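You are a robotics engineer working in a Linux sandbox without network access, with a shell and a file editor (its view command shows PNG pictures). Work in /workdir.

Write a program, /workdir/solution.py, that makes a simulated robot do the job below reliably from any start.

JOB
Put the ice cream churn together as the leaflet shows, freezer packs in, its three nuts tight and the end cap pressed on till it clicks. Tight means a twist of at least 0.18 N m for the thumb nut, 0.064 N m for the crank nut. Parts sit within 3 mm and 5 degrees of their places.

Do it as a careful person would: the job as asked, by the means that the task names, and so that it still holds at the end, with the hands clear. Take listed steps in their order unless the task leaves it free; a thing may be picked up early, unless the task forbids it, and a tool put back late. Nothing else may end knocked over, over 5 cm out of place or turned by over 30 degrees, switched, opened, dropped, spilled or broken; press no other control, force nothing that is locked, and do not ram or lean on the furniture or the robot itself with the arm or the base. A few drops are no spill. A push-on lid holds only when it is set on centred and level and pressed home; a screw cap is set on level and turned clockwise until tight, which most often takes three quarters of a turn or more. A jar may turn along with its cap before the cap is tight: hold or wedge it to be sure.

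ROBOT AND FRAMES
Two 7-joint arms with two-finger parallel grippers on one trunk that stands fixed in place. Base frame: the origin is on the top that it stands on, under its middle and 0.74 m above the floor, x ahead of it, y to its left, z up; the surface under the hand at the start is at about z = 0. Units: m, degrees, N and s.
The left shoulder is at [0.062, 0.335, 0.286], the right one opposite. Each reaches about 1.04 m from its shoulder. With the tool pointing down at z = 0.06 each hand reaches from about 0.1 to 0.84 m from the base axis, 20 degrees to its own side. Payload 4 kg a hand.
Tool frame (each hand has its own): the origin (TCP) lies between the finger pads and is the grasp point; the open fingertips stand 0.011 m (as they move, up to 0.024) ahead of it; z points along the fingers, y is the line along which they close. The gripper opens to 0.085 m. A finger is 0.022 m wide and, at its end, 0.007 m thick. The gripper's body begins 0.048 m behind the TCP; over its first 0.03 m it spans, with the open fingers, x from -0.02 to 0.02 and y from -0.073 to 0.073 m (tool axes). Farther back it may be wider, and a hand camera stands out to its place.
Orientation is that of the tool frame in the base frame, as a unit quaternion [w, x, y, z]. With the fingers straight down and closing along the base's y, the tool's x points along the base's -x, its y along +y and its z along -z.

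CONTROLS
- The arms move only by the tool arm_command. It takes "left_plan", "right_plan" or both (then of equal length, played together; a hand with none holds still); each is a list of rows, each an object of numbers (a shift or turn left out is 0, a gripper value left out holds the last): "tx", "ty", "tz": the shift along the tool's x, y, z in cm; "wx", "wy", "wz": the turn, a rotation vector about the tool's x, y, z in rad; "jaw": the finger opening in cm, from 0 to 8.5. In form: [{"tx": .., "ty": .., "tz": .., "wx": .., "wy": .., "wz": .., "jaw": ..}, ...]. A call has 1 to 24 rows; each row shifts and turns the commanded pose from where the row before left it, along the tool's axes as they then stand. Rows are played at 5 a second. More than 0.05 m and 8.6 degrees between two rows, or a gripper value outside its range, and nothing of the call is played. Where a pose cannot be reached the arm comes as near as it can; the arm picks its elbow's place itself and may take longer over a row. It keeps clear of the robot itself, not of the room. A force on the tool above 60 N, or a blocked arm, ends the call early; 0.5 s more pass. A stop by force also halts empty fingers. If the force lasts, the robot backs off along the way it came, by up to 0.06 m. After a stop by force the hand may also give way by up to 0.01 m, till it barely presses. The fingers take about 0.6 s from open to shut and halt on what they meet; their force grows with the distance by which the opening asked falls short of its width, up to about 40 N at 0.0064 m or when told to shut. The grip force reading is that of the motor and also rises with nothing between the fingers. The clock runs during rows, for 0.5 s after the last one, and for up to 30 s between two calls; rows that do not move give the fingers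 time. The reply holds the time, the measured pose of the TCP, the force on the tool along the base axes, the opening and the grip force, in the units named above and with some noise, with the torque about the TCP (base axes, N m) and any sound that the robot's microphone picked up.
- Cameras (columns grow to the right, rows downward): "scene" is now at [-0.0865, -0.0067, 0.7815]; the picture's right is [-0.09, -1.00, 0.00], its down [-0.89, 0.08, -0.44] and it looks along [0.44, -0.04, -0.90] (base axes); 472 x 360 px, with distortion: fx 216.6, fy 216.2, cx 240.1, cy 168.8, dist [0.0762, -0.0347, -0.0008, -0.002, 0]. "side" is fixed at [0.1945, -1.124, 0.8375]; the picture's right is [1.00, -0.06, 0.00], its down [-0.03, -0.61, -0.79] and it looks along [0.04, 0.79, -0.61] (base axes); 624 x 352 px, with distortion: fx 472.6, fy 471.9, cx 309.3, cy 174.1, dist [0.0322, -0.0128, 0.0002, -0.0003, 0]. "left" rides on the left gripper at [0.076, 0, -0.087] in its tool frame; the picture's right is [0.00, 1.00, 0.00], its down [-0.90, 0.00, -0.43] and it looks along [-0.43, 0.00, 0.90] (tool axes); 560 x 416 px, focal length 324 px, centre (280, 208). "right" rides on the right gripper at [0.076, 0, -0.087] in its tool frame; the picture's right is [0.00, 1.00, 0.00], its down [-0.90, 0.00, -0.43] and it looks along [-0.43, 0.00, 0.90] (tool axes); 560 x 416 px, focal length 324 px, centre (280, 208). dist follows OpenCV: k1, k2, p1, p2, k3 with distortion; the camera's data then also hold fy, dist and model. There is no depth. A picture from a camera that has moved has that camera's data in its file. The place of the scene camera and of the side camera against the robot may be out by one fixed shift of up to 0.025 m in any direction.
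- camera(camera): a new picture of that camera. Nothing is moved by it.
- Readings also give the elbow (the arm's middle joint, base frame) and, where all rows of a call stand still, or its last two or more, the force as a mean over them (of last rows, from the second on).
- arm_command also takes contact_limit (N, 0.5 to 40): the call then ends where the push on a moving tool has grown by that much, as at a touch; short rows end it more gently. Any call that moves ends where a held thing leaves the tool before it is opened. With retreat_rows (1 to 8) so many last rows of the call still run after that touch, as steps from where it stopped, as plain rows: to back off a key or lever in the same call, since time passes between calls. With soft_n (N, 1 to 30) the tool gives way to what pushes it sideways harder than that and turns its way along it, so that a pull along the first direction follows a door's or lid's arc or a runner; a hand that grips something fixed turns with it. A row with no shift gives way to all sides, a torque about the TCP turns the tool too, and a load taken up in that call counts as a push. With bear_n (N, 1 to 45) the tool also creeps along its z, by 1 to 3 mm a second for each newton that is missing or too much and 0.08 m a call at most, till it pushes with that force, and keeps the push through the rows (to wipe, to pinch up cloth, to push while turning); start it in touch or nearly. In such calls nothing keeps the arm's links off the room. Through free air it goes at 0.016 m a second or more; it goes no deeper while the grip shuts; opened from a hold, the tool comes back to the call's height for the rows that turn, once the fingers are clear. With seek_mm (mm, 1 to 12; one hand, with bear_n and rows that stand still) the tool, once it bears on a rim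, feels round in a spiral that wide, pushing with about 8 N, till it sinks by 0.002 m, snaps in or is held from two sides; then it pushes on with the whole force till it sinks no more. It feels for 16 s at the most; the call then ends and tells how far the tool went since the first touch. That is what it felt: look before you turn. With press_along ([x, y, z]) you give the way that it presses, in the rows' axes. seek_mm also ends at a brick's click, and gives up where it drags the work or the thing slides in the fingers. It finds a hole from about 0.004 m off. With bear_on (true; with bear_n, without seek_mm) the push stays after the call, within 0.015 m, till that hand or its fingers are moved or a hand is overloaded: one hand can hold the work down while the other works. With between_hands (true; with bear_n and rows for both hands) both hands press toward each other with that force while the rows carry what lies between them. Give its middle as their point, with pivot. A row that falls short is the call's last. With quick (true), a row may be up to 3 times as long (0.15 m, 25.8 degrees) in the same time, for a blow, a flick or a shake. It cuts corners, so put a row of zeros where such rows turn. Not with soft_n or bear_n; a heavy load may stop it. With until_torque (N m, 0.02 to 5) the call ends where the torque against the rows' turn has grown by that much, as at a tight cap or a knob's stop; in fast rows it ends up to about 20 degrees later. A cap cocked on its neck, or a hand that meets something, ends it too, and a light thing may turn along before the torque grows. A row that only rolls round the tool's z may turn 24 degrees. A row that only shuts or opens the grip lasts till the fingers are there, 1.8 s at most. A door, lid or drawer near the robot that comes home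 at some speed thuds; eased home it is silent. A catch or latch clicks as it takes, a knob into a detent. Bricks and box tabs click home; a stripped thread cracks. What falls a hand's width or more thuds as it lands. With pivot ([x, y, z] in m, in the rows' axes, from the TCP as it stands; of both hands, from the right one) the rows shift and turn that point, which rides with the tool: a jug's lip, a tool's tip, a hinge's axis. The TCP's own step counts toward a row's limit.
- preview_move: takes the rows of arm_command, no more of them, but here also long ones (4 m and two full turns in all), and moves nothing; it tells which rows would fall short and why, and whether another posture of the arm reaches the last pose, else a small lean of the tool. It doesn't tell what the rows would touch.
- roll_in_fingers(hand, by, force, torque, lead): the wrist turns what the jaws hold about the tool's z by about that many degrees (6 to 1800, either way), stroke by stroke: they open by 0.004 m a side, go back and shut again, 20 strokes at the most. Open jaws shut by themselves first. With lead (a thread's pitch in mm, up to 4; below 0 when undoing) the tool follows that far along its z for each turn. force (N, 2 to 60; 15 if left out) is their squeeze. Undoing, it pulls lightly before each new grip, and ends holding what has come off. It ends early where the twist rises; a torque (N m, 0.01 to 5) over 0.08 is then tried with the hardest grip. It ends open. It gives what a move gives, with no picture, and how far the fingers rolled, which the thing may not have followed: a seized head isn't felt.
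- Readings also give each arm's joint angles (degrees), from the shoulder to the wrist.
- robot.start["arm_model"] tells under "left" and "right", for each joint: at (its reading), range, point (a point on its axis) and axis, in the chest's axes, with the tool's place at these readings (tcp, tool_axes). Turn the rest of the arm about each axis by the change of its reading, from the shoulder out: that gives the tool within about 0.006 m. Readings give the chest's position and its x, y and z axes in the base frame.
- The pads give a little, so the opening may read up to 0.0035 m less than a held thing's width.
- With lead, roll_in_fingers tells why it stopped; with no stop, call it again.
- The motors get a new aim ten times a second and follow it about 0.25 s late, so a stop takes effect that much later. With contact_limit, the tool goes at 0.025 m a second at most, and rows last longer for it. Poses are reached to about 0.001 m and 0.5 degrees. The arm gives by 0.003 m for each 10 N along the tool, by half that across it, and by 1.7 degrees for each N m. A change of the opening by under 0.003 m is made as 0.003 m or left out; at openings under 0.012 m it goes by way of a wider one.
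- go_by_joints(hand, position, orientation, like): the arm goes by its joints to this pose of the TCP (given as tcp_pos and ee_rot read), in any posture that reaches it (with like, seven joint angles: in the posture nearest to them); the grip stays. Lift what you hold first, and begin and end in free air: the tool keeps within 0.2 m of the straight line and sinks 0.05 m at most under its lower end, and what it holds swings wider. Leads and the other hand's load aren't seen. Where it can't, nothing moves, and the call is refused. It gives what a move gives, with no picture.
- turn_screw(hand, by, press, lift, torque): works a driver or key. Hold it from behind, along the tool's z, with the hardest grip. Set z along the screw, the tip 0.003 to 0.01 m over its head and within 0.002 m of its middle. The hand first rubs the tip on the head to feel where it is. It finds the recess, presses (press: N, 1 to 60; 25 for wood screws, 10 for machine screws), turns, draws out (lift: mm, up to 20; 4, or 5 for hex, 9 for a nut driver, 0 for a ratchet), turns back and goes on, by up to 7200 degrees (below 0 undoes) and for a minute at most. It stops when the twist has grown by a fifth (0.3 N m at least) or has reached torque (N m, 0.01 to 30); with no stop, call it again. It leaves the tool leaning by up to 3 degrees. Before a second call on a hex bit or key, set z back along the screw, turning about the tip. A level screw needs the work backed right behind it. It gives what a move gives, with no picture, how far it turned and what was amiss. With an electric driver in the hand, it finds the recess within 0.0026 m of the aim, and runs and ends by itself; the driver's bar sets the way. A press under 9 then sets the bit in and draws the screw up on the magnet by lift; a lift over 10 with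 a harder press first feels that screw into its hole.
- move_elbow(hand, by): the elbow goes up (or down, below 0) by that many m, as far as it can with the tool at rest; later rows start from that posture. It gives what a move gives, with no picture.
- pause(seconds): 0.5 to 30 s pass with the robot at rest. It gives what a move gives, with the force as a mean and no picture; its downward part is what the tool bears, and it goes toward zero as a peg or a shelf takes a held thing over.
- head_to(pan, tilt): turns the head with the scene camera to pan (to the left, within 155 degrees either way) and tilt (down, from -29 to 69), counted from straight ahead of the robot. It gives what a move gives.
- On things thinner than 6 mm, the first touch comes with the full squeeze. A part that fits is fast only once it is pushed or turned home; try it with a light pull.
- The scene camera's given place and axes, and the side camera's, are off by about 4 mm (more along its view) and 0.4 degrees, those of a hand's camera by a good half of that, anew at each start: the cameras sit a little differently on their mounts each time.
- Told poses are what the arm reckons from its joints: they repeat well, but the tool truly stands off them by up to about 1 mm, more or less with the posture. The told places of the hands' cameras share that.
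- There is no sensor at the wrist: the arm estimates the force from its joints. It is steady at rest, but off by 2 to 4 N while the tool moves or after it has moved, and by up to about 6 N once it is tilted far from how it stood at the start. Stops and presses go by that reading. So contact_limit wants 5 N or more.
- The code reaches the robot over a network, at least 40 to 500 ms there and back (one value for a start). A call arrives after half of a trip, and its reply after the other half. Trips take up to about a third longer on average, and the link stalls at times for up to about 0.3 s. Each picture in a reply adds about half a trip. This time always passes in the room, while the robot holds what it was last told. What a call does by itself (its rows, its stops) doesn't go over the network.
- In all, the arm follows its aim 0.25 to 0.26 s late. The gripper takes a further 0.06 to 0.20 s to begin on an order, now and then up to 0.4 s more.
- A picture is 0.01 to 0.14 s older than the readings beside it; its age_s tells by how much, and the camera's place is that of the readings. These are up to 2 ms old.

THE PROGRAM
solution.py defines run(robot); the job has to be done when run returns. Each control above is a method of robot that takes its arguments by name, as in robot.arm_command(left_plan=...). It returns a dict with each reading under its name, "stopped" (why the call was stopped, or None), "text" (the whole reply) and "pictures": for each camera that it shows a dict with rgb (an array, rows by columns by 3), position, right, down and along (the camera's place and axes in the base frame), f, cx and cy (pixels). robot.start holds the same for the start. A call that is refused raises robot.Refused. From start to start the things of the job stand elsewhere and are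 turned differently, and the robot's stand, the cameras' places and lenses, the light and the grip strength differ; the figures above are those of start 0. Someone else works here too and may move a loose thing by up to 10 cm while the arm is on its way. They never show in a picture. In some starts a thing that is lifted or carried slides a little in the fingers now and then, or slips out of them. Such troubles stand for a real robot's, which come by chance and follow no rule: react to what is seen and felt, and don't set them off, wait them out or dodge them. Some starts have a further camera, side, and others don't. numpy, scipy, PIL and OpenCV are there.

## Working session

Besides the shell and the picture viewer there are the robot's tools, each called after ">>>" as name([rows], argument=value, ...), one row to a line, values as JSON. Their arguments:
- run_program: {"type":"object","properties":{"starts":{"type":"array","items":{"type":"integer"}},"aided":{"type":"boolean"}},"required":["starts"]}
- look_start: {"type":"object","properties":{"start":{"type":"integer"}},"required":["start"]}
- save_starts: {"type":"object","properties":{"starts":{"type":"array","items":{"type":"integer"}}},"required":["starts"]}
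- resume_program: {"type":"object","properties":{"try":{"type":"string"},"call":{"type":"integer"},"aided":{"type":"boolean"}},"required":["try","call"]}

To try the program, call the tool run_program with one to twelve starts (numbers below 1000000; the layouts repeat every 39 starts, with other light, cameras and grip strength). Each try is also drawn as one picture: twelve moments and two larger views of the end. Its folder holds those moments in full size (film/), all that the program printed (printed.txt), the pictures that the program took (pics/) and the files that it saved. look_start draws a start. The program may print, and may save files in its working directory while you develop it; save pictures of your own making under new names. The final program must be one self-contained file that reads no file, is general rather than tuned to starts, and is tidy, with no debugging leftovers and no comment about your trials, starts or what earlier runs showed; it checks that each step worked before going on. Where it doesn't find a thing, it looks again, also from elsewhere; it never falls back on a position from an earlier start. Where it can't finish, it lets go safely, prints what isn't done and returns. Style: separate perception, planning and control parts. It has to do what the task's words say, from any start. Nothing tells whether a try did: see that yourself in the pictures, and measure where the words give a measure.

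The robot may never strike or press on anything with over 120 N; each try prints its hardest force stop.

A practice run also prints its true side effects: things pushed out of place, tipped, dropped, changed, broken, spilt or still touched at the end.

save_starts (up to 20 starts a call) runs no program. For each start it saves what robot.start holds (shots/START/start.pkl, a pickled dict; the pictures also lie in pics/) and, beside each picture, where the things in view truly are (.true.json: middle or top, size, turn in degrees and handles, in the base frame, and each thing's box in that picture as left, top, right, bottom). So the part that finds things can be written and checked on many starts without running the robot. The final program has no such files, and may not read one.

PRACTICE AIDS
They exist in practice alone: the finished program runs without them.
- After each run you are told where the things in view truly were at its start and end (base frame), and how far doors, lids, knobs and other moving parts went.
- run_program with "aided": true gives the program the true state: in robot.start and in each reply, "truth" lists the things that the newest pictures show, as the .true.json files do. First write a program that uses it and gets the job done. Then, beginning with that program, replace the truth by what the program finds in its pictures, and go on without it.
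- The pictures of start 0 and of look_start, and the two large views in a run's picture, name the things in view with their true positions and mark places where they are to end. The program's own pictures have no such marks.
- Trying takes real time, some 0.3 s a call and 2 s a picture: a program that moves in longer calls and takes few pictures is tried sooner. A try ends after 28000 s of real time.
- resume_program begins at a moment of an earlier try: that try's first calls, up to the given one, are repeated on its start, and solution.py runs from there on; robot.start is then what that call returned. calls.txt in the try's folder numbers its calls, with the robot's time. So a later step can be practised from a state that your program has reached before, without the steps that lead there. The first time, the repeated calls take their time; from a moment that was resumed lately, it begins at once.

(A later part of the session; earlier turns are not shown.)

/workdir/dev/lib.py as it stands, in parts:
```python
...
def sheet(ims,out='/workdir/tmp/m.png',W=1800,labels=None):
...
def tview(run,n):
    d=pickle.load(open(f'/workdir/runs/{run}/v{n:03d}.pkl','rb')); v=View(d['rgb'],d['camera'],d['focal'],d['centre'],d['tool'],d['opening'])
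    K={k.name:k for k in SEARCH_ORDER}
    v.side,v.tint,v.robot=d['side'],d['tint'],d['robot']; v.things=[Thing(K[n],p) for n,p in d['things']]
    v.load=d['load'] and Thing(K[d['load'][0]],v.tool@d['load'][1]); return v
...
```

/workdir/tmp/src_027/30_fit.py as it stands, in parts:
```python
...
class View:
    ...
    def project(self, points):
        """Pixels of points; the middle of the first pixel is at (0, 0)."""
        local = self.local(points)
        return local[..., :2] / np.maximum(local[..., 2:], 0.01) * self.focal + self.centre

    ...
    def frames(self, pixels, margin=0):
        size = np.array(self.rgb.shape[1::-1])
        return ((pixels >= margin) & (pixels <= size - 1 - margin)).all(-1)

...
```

```bash
cd /workdir; for s in 128 134 147 149 155; do echo "-- $s"; grep -B6 -A7 "missed its grip" runs/027_start$s/log.txt | cut -c1-210 | sed 's/the commanded pose is now the measured one//'; done
```

```text
-- 128
    refit v49 bridge [0.3 0.5 0.0][0.0 0.0 -0.3] sup 0.822 280
  measure v49 bridge [-0.3 0.5 0.6][0.0 0.2 -0.3] sup 0.832 279
== step 12 thumb nut call 267 t 542 real 839 rss 210
  plan left [300.5 566.9 15.0] pitch 0 hold 0 cost 0.817 final 0.3s
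  update v50 thumb nut True [0.1 -0.5 -0.0][0.0 -0.0 -0.0] tilt 3.11e-05 score 0.854
  plan left [300.6 566.3 15.0] pitch 0 hold 0 cost 0.438 final 0.2s
  TROUBLE 278 v50 the left hand missed its grip
  close left w 40
== step 12 thumb nut call 278 t 566 real 859 rss 210
  plan left [300.6 566.3 15.0] pitch 0 hold 0 cost 0.466 final 0.2s
  update v51 thumb nut False [0.0 0.0 0.0][0.0 0.0 0.0] tilt 3.11e-05 score 0.854
  update v52 thumb nut False [0.0 0.0 0.0][0.0 0.0 0.0] tilt 3.11e-05 score 0.854
  TROUBLE 283 v52 the thumb nut is not where it was
  found v56 thumb nut [241.2 501.5 15.0] tilt 3.76e-05 0.871
-- 134
    refit v50 bridge [-0.3 -0.3 0.0][0.0 0.0 0.1] sup 0.731 366
  measure v50 bridge [0.3 -0.4 1.5][-0.2 -0.5 0.1] sup 0.756 367
== step 12 thumb nut call 286 t 548 real 770 rss 210
  plan left [272.1 449.9 15.0] pitch -10 hold 0 cost 3 to [350.0 420.0 8.0] tilt 0 2.0s
  update v51 thumb nut True [-0.8 -0.2 0.0][-0.0 -0.0 -0.0] tilt 5.93e-05 score 0.904
  plan left [271.3 449.7 15.0] pitch -10 hold 0 cost 2.24 to [350.0 420.0 8.0] tilt 0 1.0s
  TROUBLE 296 v51 the left hand missed its grip
  close left w 39.9
== step 12 thumb nut call 296 t 569 real 789 rss 210
  plan left [271.3 449.7 15.0] pitch -10 hold 0 cost 2.43 to [350.0 420.0 8.0] tilt 0 2.0s
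  update v52 thumb nut True [-9.0 -64.6 0.0][0.0 0.0 100.1] tilt 3.35e-05 score 0.895
  plan left [262.3 385.1 15.0] pitch -20 hold 0 cost 2.99 to [350.0 420.0 8.0] tilt 0 1.1s
  update v53 thumb nut True [-0.1 0.5 -0.0][-0.0 -0.0 -0.0] tilt 5.66e-05 score 0.876
  plan left [262.2 385.6 15.0] pitch -20 hold 0 cost 2.82 to [350.0 420.0 8.0] tilt 0 1.1s
-- 147
    refit v27 shaft [-0.8 -0.2 0.0][0.0 -0.0 0.8] sup 0.747 158
  measure v27 paddle [1.0 0.3 0.4][0.1 -0.8 -0.1] sup 0.712 299
== step 6 lid call 125 t 290 real 466 rss 211
  plan right [279.3 260.6 19.0] pitch 0 hold 0 cost 1.36 final 0.9s
  update v28 lid True [-0.9 0.2 0.0][-0.0 0.0 0.0] tilt 0.000424 score 0.909
  plan right [278.4 260.8 19.0] pitch 0 hold 0 cost 0.33 final 0.9s
  TROUBLE 138 v28 the right hand missed its grip
  close right w 42.4
== step 6 lid call 138 t 322 real 494 rss 211
  plan right [278.4 260.8 19.0] pitch 0 hold 0 cost 0.423 final 0.9s
  update v29 lid True [-12.9 -27.6 -0.0][0.0 0.0 -0.0] tilt 0.000374 score 0.9
  plan right [265.5 233.2 19.0] pitch 0 hold 0 cost 0.349 final 1.1s
  update v30 lid True [0.1 0.5 -0.0][0.0 0.0 0.0] tilt 0.000653 score 0.905
  plan right [265.7 233.7 19.0] pitch 0 hold 0 cost 0.293 final 1.1s
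-- 149
    refit v25 shaft [-0.1 0.1 -0.0][0.0 0.0 -0.1] sup 0.71 157
  measure v25 paddle [-0.4 -0.2 -0.5][0.3 -0.0 -0.4] sup 0.669 215
== step 5 paddle call 105 t 223 real 388 rss 211
  plan left [198.2 -414.0 22.0] pitch 20 hold 0 cost 3.94 final 0.1s
  update v26 paddle True [1.2 -0.6 -0.0][-0.0 -0.0 -0.0] tilt 6.78e-06 score 0.866
  plan left [199.5 -414.6 22.0] pitch 20 hold 0 cost 2.66 final 0.1s
  TROUBLE 119 v26 the left hand missed its grip
  close left w 32
== step 5 paddle call 119 t 252 real 412 rss 211
  plan left [199.5 -414.6 22.0] pitch -20 hold 0 cost 3.06 final 0.1s
  update v27 paddle True [67.8 -41.8 -0.0][-0.0 -0.0 9.6] tilt 0.000123 score 0.74
  plan right [267.2 -456.3 22.0] pitch -20 hold 0 cost 3.83 final 0.1s
  update v28 paddle True [-0.4 -0.0 0.0][0.0 0.0 -0.2] tilt 0.000168 score 0.76
  plan right [266.8 -456.4 22.0] pitch -20 hold 0 cost 3.46 final 0.1s
-- 155
    refit v26 shaft [-0.3 -0.4 0.0][-0.0 -0.0 -0.3] sup 0.697 152
  measure v26 paddle [0.5 -0.4 -0.3][0.4 -0.3 0.0] sup 0.635 223
== step 5 paddle call 116 t 268 real 435 rss 204
  plan right [340.5 -312.1 22.0] pitch -10 hold 0 cost 1.73 final 0.2s
  update v27 paddle True [-0.0 1.1 -0.0][0.0 -0.0 -0.1] tilt 0.000303 score 0.695
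  plan right [340.5 -311.1 22.0] pitch -10 hold 0 cost 1.62 final 0.2s
  TROUBLE 126 v27 the right hand missed its grip
  close right w 32
== step 5 paddle call 126 t 289 real 452 rss 204
  plan right [340.5 -311.1 22.0] pitch 0 hold 0 cost 1.76 final 0.2s
  update v28 paddle False [0.0 0.0 0.0][0.0 0.0 0.0] tilt 0.000303 score 0.695
  update v29 paddle False [0.0 0.0 0.0][0.0 0.0 0.0] tilt 0.000303 score 0.695
  TROUBLE 131 v29 the paddle is not where it was
  found v32 paddle [247.0 -283.5 22.0] tilt 5e-05 0.776
```

```bash
cd /workdir; for s in 143 145 147 148 149 155 121 128 134; do echo "-- $s"; awk '/^== step/{if(l)print l; l=""} /press 5 /{l=l" P"$4$5$6} /^  roll/{l=l" "$2$3" z"$(NF-2)} /measure.*(nut|cap)/{l=l" M"$5" "$6" "$7} /press 20|press 30|press 45/{l=l" press"$2$3} END{print l}' runs/027_start$s/log.txt | sed 's/\]\[[-0-9.]*//g;s/False/F/g;s/True/T/g'; done; grep -h -o "heard: [a-z ,]*" runs/027_*/log.txt | sort | uniq -c
```

```text
-- 143
 press20F
 P[0.40.5-4.6 (540F) z183 (540F) z184 (540F) z182 (368T) z183 (60F) z184 M[-0.5 -0.0 -0.4
 P[0.50.7-4.6 (540F) z184 (540F) z182 (540F) z183 (351T) z182 (60F) z184 M[0.4 0.0 -0.2
 P[-0.9-0.3-2.9 (540F) z213 (540F) z213 (540F) z211 (390T) z212 (2T) z212 M[0.8 0.1 1.1
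 press20T M[1.1 0.2 1.8
-- 145
 press20F
 P[0.41.3-5.0 (540F) z181 (540F) z182 (540F) z182 (352T) z183 (60F) z184 M[0.1 0.2 -0.3
 P[-1.00.4-5.9 (540F) z182 (540F) z182 (540F) z182 (390T) z184 (60F) z184 M[0.7 0.1 -0.4
 P[-1.00.4-4.0 (540F) z213 (540F) z213 (540F) z211 (395T) z211 (2T) z213 M[-0.3 -0.2 0.6
 press20T M[-0.5 0.3 0.9
-- 147
 press20F
 P[0.1-0.5-2.8 (540F) z186 (540F) z183 (540F) z182 (356T) z184 (1T) z184 M[0.5 -0.1 -0.3
 P[0.2-0.3-2.0 (540F) z189 (540F) z184 (540F) z184 (331T) z183 (1T) z184 M[0.7 -0.2 -0.8
 P[0.40.2-2.0 (540F) z214 (540F) z214 (540F) z213 (389T) z212 (2T) z212 M[0.5 0.8 1.4
 press20T M[-0.5 0.6 1.9
-- 148
 press20F
 P[-1.0-1.2-4.1 (540F) z184 (540F) z183 (540F) z183 (355T) z183 (8T) z184 M[-0.6 -0.3 -1.3
 P[-0.8-0.8-3.6 (540F) z185 (540F) z183 (540F) z182 (372T) z183 (1T) z184 M[0.5 -0.6 -0.6
 P[-0.7-0.7-2.4 (540F) z213 (540F) z213 (540F) z211 (395T) z211 (2T) z212 M[-0.0 -0.3 0.7
 press20T M[0.1 1.7 0.5
-- 149
 press20F
 P[0.2-0.1-3.9 (540F) z184 (540F) z182 (540F) z183 (370T) z183 (1T) z184 M[-0.0 -0.2 -0.7
 P[-0.20.2-3.6 (540F) z185 (540F) z182 (540F) z182 (366T) z183 (1T) z184 M[-0.1 0.5 -0.8
 P[0.40.8-1.9 (540F) z214 (540F) z214 (540F) z213 (381T) z212 (2T) z212 M[1.0 0.4 1.3
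 press20T M[1.7 0.0 1.1
-- 155
 press20F
 P[-0.6-0.1-4.7 (540F) z183 (540F) z183 (540F) z183 (363T) z184 (60F) z184 M[-0.2 0.3 0.2
 P[-2.0-0.8-10.3 (540F) z181 (540F) z183 (540F) z182 (382T) z184 (60F) z184 M[0.3 0.8 -1.3
 P[-0.2-0.7-3.2 (540F) z214 (540F) z213 (540F) z212 (395T) z211 (2T) z212 M[0.4 0.6 0.8
 press20T M[0.2 -0.5 1.6
-- 121
 press20F
 P[1.2-2.4-5.2 (540F) z189 (540F) z186 (540F) z185 (372T) z183 (2T) z184 M[0.1 0.8 -0.7
 P[-1.30.1-4.0 (540F) z184 (540F) z183 (540F) z183 (341T) z184 (2T) z184 M[0.3 -0.4 -0.3
 P[-2.90.2-3.1 (540F) z212 (540F) z213 (540F) z210 (362T) z212 (2T) z213 M[-0.6 0.6 0.5
 press20T M[-0.6 1.8 1.2
-- 128
 press20F
 P[-3.7-2.3-4.8 (540F) z181 (540F) z183 (540F) z182 (362T) z183 (60F) z184 M[0.4 -0.3 -1.2
 P[0.4-0.4-5.2 (540F) z182 (540F) z182 (540F) z183 (429T) z183 (60F) z184 M[0.5 -0.1 -0.1
 P[-2.40.0-3.4 (540F) z213 (540F) z212 (540F) z210 (411T) z211 (2T) z213 M[-0.1 -0.4 0.6
 press20F M[-0.1 -0.8 3.9 press30T M[-0.0 -0.3 2.0
-- 134
 press20F
 P[-0.1-1.0-6.8 (540F) z183 (540F) z183 (540F) z183 (382T) z184 (1T) z184 M[0.4 -0.2 -0.1
 P[1.20.3-4.5 (540F) z183 (540F) z184 (540F) z182 (372T) z183 (1T) z184 M[0.7 0.1 -1.2
 P[0.3-1.5-1.6 (540F) z215 (540F) z214 (540F) z213 (380T) z212 (2T) z213 M[0.6 -0.2 0.5
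 press20T M[-0.7 -1.5 0.5
      9 heard: snap
      2 heard: thud
```

```bash
cd /workdir; grep -h -E "# .* roll" runs/027_start143/log.txt runs/027_start147/log.txt| cut -c1-420; grep -h -B3 -A1 "press 5" runs/027_start155/log.txt | cut -c1-330
```

```text
  # 420 roll r {'by': 540, 'force': 15, 'torque': 0.22, 'lead': 1.0} F [-1.9 0.5 0.3]  fingers rolled: 368.0|strokes: 5|stopped: the twist at the wrist rose to the torque asked for
  # 423 roll r {'by': 60, 'force': 15, 'torque': 0.29700000000000004, 'lead': 1.0} F [-1.1 0.3 0.4]  fingers rolled: 60.0|strokes: 3
  # 458 roll r {'by': 540, 'force': 15, 'torque': 0.22, 'lead': 1.0} F [-1.4 -0.4 -2.1]  fingers rolled: 351.0|strokes: 4|stopped: the twist at the wrist rose to the torque asked for
  # 461 roll r {'by': 60, 'force': 15, 'torque': 0.29700000000000004, 'lead': 1.0} F [-2.4 0.9 0.2]  fingers rolled: 60.0|strokes: 4
  # 557 roll r {'by': 540, 'force': 15, 'torque': 0.09, 'lead': 1.0} F [-2.8 -0.3 -0.2]  fingers rolled: 390.0|strokes: 5|stopped: the twist at the wrist rose to the torque asked for
  # 560 roll r {'by': 60, 'force': 15, 'torque': 0.1215, 'lead': 1.0} F [-2.9 -1.9 1.3]  fingers rolled: 2.0|strokes: 2|stopped: the twist at the wrist rose to the torque asked for
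  # 353 roll l {'by': 540, 'force': 15, 'torque': 0.22, 'lead': 1.0} F [-0.6 -1.0 1.8]  fingers rolled: 356.0|strokes: 4|stopped: the twist at the wrist rose to the torque asked for
  # 356 roll l {'by': 60, 'force': 15, 'torque': 0.29700000000000004, 'lead': 1.0} F [-0.1 -1.4 0.6]  fingers rolled: 1.0|strokes: 2|stopped: the twist at the wrist rose to the torque asked for
  # 408 roll l {'by': 540, 'force': 15, 'torque': 0.22, 'lead': 1.0} F [-0.4 -1.4 1.2]  fingers rolled: 331.0|strokes: 4|stopped: the twist at the wrist rose to the torque asked for
  # 411 roll l {'by': 60, 'force': 15, 'torque': 0.29700000000000004, 'lead': 1.0} F [-0.7 -1.1 0.6]  fingers rolled: 1.0|strokes: 2|stopped: the twist at the wrist rose to the torque asked for
  # 551 roll r {'by': 540, 'force': 15, 'torque': 0.09, 'lead': 1.0} F [0.2 -0.8 0.5]  fingers rolled: 389.0|strokes: 5|stopped: the twist at the wrist rose to the torque asked for
  # 554 roll r {'by': 60, 'force': 15, 'torque': 0.1215, 'lead': 1.0} F [-0.3 0.3 0.4]  fingers rolled: 2.0|strokes: 2|stopped: the twist at the wrist rose to the torque asked for
  # 363 arm_ r {'contact_limit': 7} F [-0.9 0.0 1.5]  stopped in row 4 (right hand): the force on the tool changed by as much as was asked; the commanded pose now lies on the row's line, as far along as the tool got
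  lower True short 5.89 [-0.4 1.1 5.9][0.2 -0.1 -0.0]
  inhand v69 [0.3 0.0 -0.3][0.0 0.6 -0.0] sup 0.775 141
  press 5 False [-0.6 -0.1 -4.7][0.4 1.1 -87.9] [-3.6 3.2 3.0]
  roll (540 False) True [-1.2 1.3 -0.6][0.0 0.0 -0.2] z 183 t 863
--
  # 415 arm_ l {'contact_limit': 7} F [0.8 2.0 -1.6]  stopped in row 5 (left hand): the force on the tool changed by as much as was asked; the commanded pose now lies on the row's line, as far along as the tool got
  lower True short 7.35 [-0.2 0.2 7.4][0.1 0.1 -0.0]
  inhand v79 [-0.2 -0.0 -0.8][-0.0 -4.4 0.0] sup 0.724 150
  press 5 False [-2.0 -0.8 -10.3][-2.9 5.9 -88.2] [-4.0 2.1 4.7]
  roll (540 False) True [-3.6 -0.1 2.3][0.7 2.8 176.4] z 181 t 1.14e+03
--
  lower True short 6.75 [0.1 0.7 6.7][-0.1 0.1 0.0]
  inhand v105 [0.3 0.1 -0.2][-0.1 0.2 -0.0] sup 0.744 160
  close left w 22.7
  press 5 False [-0.2 -0.7 -3.2][-1.2 0.1 -88.0] [-1.2 -0.6 0.0]
  roll (540 False) True [0.3 -1.3 -1.5][0.4 0.5 -0.8] z 214 t 1.66e+03
```

```bash
cd /workdir/dev; export OMP_NUM_THREADS=1 OPENBLAS_NUM_THREADS=1; grep -n -A10 "^def rod" ../src/*.py; python -c "
from lib import *
ims=[]
for n in range(1,8):
    v=tview('027_start122',n); im=v.rgb.copy(); im=cv2.resize(im,None,fx=2,fy=2)
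    for r,c in ((0.046,(0,255,0)),(0.053,(255,0,255))):
        for z in (0,0.08,0.156,0.22,0.286):
            P=np.array([[0.062+r*np.cos(t),0.335+r*np.sin(t),z] for t in np.linspace(0,6.28,60)])
            for u in v.project(P): cv2.circle(im,tuple((2*u+.5).astype(int)),1,c,-1)
    if v.frames(v.project(np.array([[0.1,0.335,0]])))[0]: ims.append(cv2.resize(im,None,fx=.7,fy=.7,interpolation=cv2.INTER_AREA))
print(len(ims)); sheet(ims[:4],W=1700)"
```

```text
../src/20_shapes.py:36:def rod(a, b, radius, rings=2):
../src/20_shapes.py-37-    """Rings of points round a thick line."""
../src/20_shapes.py-38-    ring = np.array([heading_vector(angle) for angle in range(0, 360, 30)]) * radius
../src/20_shapes.py-39-    ring = ring @ swing(UP, unit(b - a))[:3, :3].T
../src/20_shapes.py-40-    return np.concatenate([middle + ring for middle in np.linspace(a, b, rings)])
../src/20_shapes.py-41-
../src/20_shapes.py-42-
../src/20_shapes.py-43-def block(xs, ys, zs):
../src/20_shapes.py-44-    return np.array(list(itertools.product(xs, ys, zs))) * MM
../src/20_shapes.py-45-
../src/20_shapes.py-46-
5
```

View /workdir/tmp/m.png

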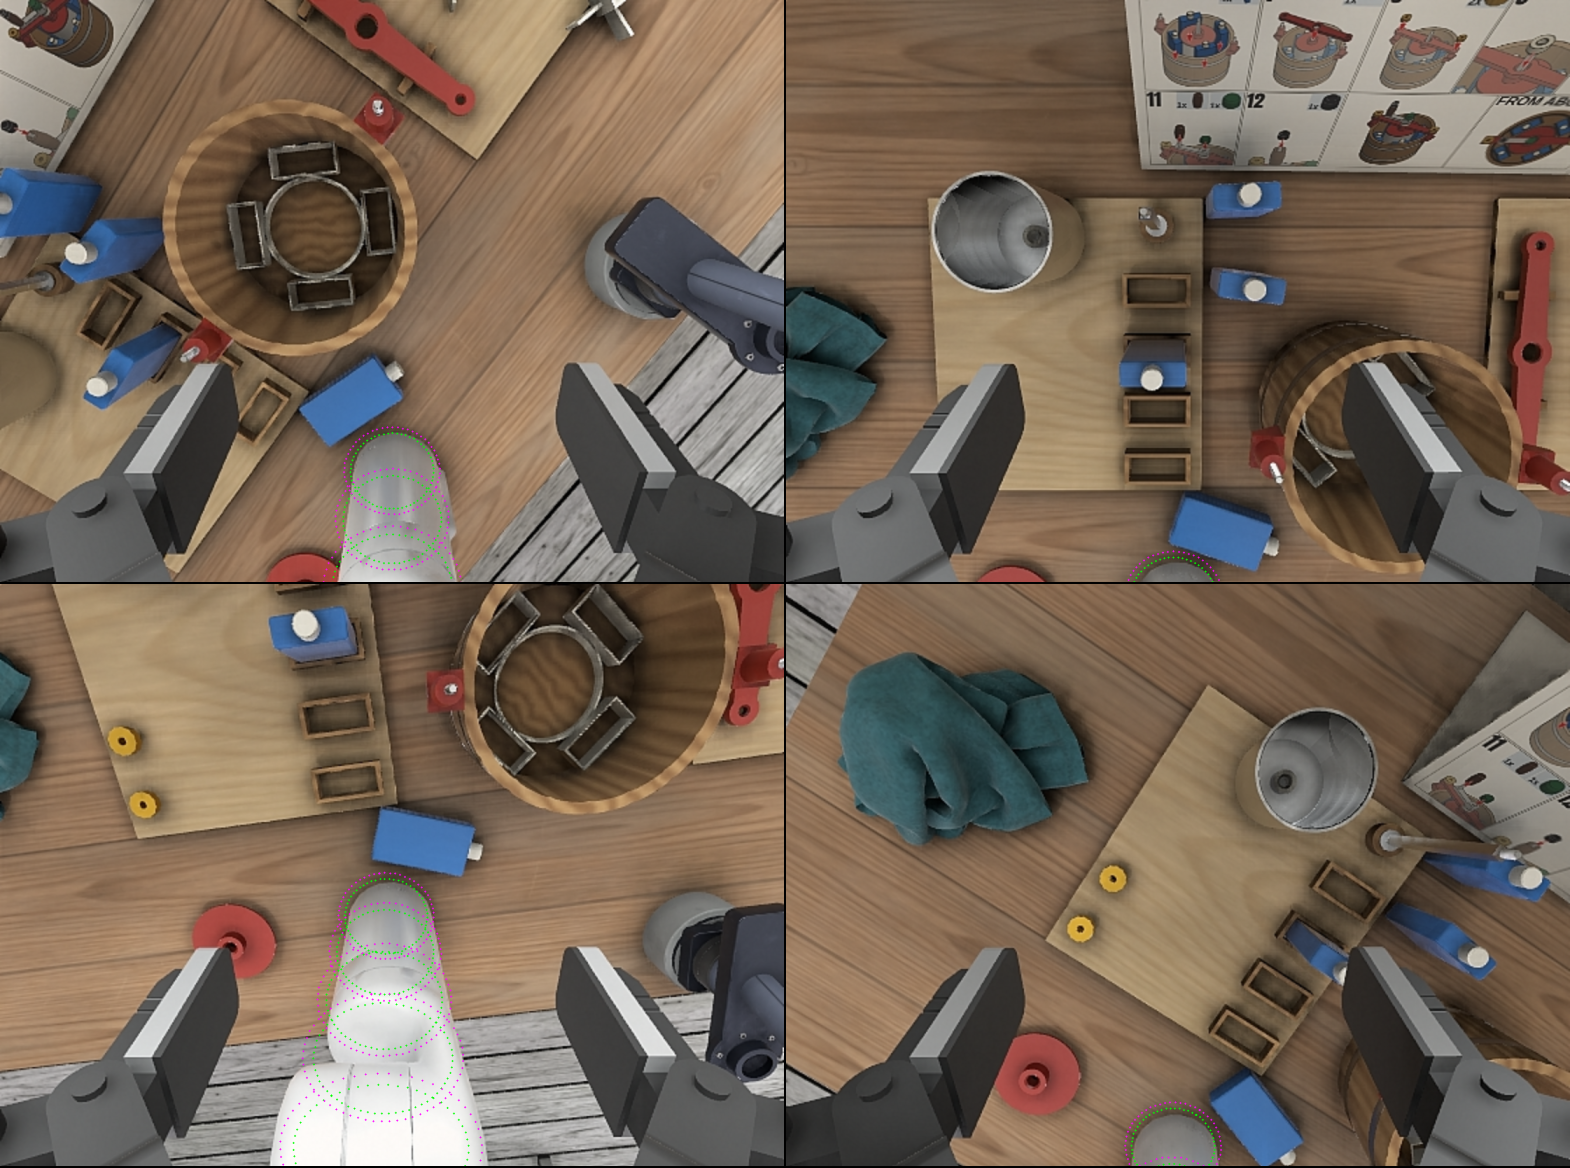

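```bash
cd /workdir/dev; export OMP_NUM_THREADS=1 OPENBLAS_NUM_THREADS=1; cat ed.py; sed -n 1,231p ../src/10_geometry.py | grep -n -A8 -E "^def (gap|raised|shift|levelled|swing)|def finish" | head -120; sed -n 1,35p ../src/20_shapes.py
```

```text
def sub(f,a,b,n=1):
    import glob
    f,=glob.glob('/workdir/src/'+f+'*'); s=open(f).read(); assert s.count(a)>=1,(f,a); assert n==0 or s.count(a)==n,(f,a,s.count(a)); open(f,'w').write(s.replace(a,b))
def between(f,a,b,new):
    """replace from the start of a up to (not including) b"""
    import glob
    f,=glob.glob('/workdir/src/'+f+'*'); s=open(f).read(); assert s.count(a)==1,(f,a,s.count(a)); i=s.index(a); j=s.index(b,i+1) if b else len(s); open(f,'w').write(s[:i]+new+s[j:])
7:def shift(x=0.0, y=0.0, z=0.0):
8-    pose = np.eye(4)
9-    pose[:3, 3] = x, y, z
10-    return pose
11-
12-
13-def turn(axis, degrees):
14-    """Rotation about the axis 'x', 'y' or 'z'."""
15-    i, j = {"x": (1, 2), "y": (2, 0), "z": (0, 1)}[axis]
--
46:def raised(pose, height):
47-    return shift(z=height) @ pose
48-
49-
50-def metres(pose):
51-    """A pose of a drawing, brought from millimetres to metres."""
52-    return make_pose(pose[:3, :3], pose[:3, 3] * MM)
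53-
54-
--
79:def gap(a, b):
80-    """Distance between the origins of two poses."""
81-    return np.linalg.norm(a[:3, 3] - b[:3, 3])
82-
83-
84:def swing(a, b):
85-    """The least rotation that takes direction a to direction b."""
86-    axis = np.cross(a, b)
87-    return nudge(np.r_[0, 0, 0, unit(axis) * np.arctan2(np.linalg.norm(axis), np.dot(a, b))])
88-
89-
90:def levelled(pose):
91-    """The pose turned about its origin so that its z points up."""
92-    return make_pose(swing(pose[:3, 2], UP)[:3, :3] @ pose[:3, :3], pose[:3, 3])
93-
94-
95-def yaw_of(pose):
96-    return bearing(levelled(pose)[:3, 0])
97-
98-
--
166:    def finish(self, spacing=1.5):
167-        """Sample the edges and the surface; returns the shape, ready for use."""
168-        self.spacing = spacing * MM
169-        self.triangles = np.array(self.triangles).reshape(-1, 3, 3)
170-        sides = self.triangles[:, 1:] - self.triangles[:, :1]
171-        area = np.linalg.norm(np.cross(sides[:, 0], sides[:, 1]), axis=1) / 2
172-        self.triangles, area = self.triangles[area > 1e-10], area[area > 1e-10]
173-        self.edge_points, self.edge_tangents = sample_segments(self.edges, self.spacing)
174-        self.corners = np.unique(self.triangles.reshape(-1, 3).round(6), axis=0)


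def fingertip(opening):
    """How far the fingertips stand ahead of the TCP."""
    return np.sqrt(0.0571 ** 2 - (opening / 2 - 0.0056) ** 2) - 0.0328


def gripper_blocks(opening):
    """Convex pieces of a hand: (half width along x, middle in x, outline in y and z), in mm."""
    a, tip = opening / 2 / MM, fingertip(opening) / MM
    finger = [(11, 0, [(a, tip - 38), (a + 7.5, tip - 38), (a + 7.5, tip), (a, tip)]),
              (8, 0, [(a + 7, tip - 38), (a + 14, tip - 38), (a + 13, tip - 7), (a + 7, tip - 5)]),
              (20, 0, [(5, -84), (19, -84), (a + 15, tip - 46), (a + 12, tip - 36),
                       (a + 1, tip - 40)]),
              (14, 0, [(a + 8, tip - 48), (48, -80), (66 + a / 7, -72 - a / 3),
                       (a + 31, tip - 40), (a + 14, tip - 34)])]
    mirrored = [(half, x, [(-y, z) for y, z in outline[::-1]]) for half, x, outline in finger]
    body = [(20, 0, [(-45, -90), (45, -90), (42, -72), (20, -48), (-20, -48), (-42, -72)])]
    return finger + mirrored + body


@lru_cache(maxsize=None)
def gripper_shape(half_millimetres):
    shape = Shape()
    for half, x, outline in gripper_blocks(half_millimetres * MM / 2):
        shape.prism(outline, x - half, x + half, turn("z", 90) @ turn("x", 90))
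    return shape.finish(8)


def gripper_bodies(view):
    if view.tool is None:
        return []
    return [(gripper_shape(round(2 * view.opening / MM)), view.tool)]
```

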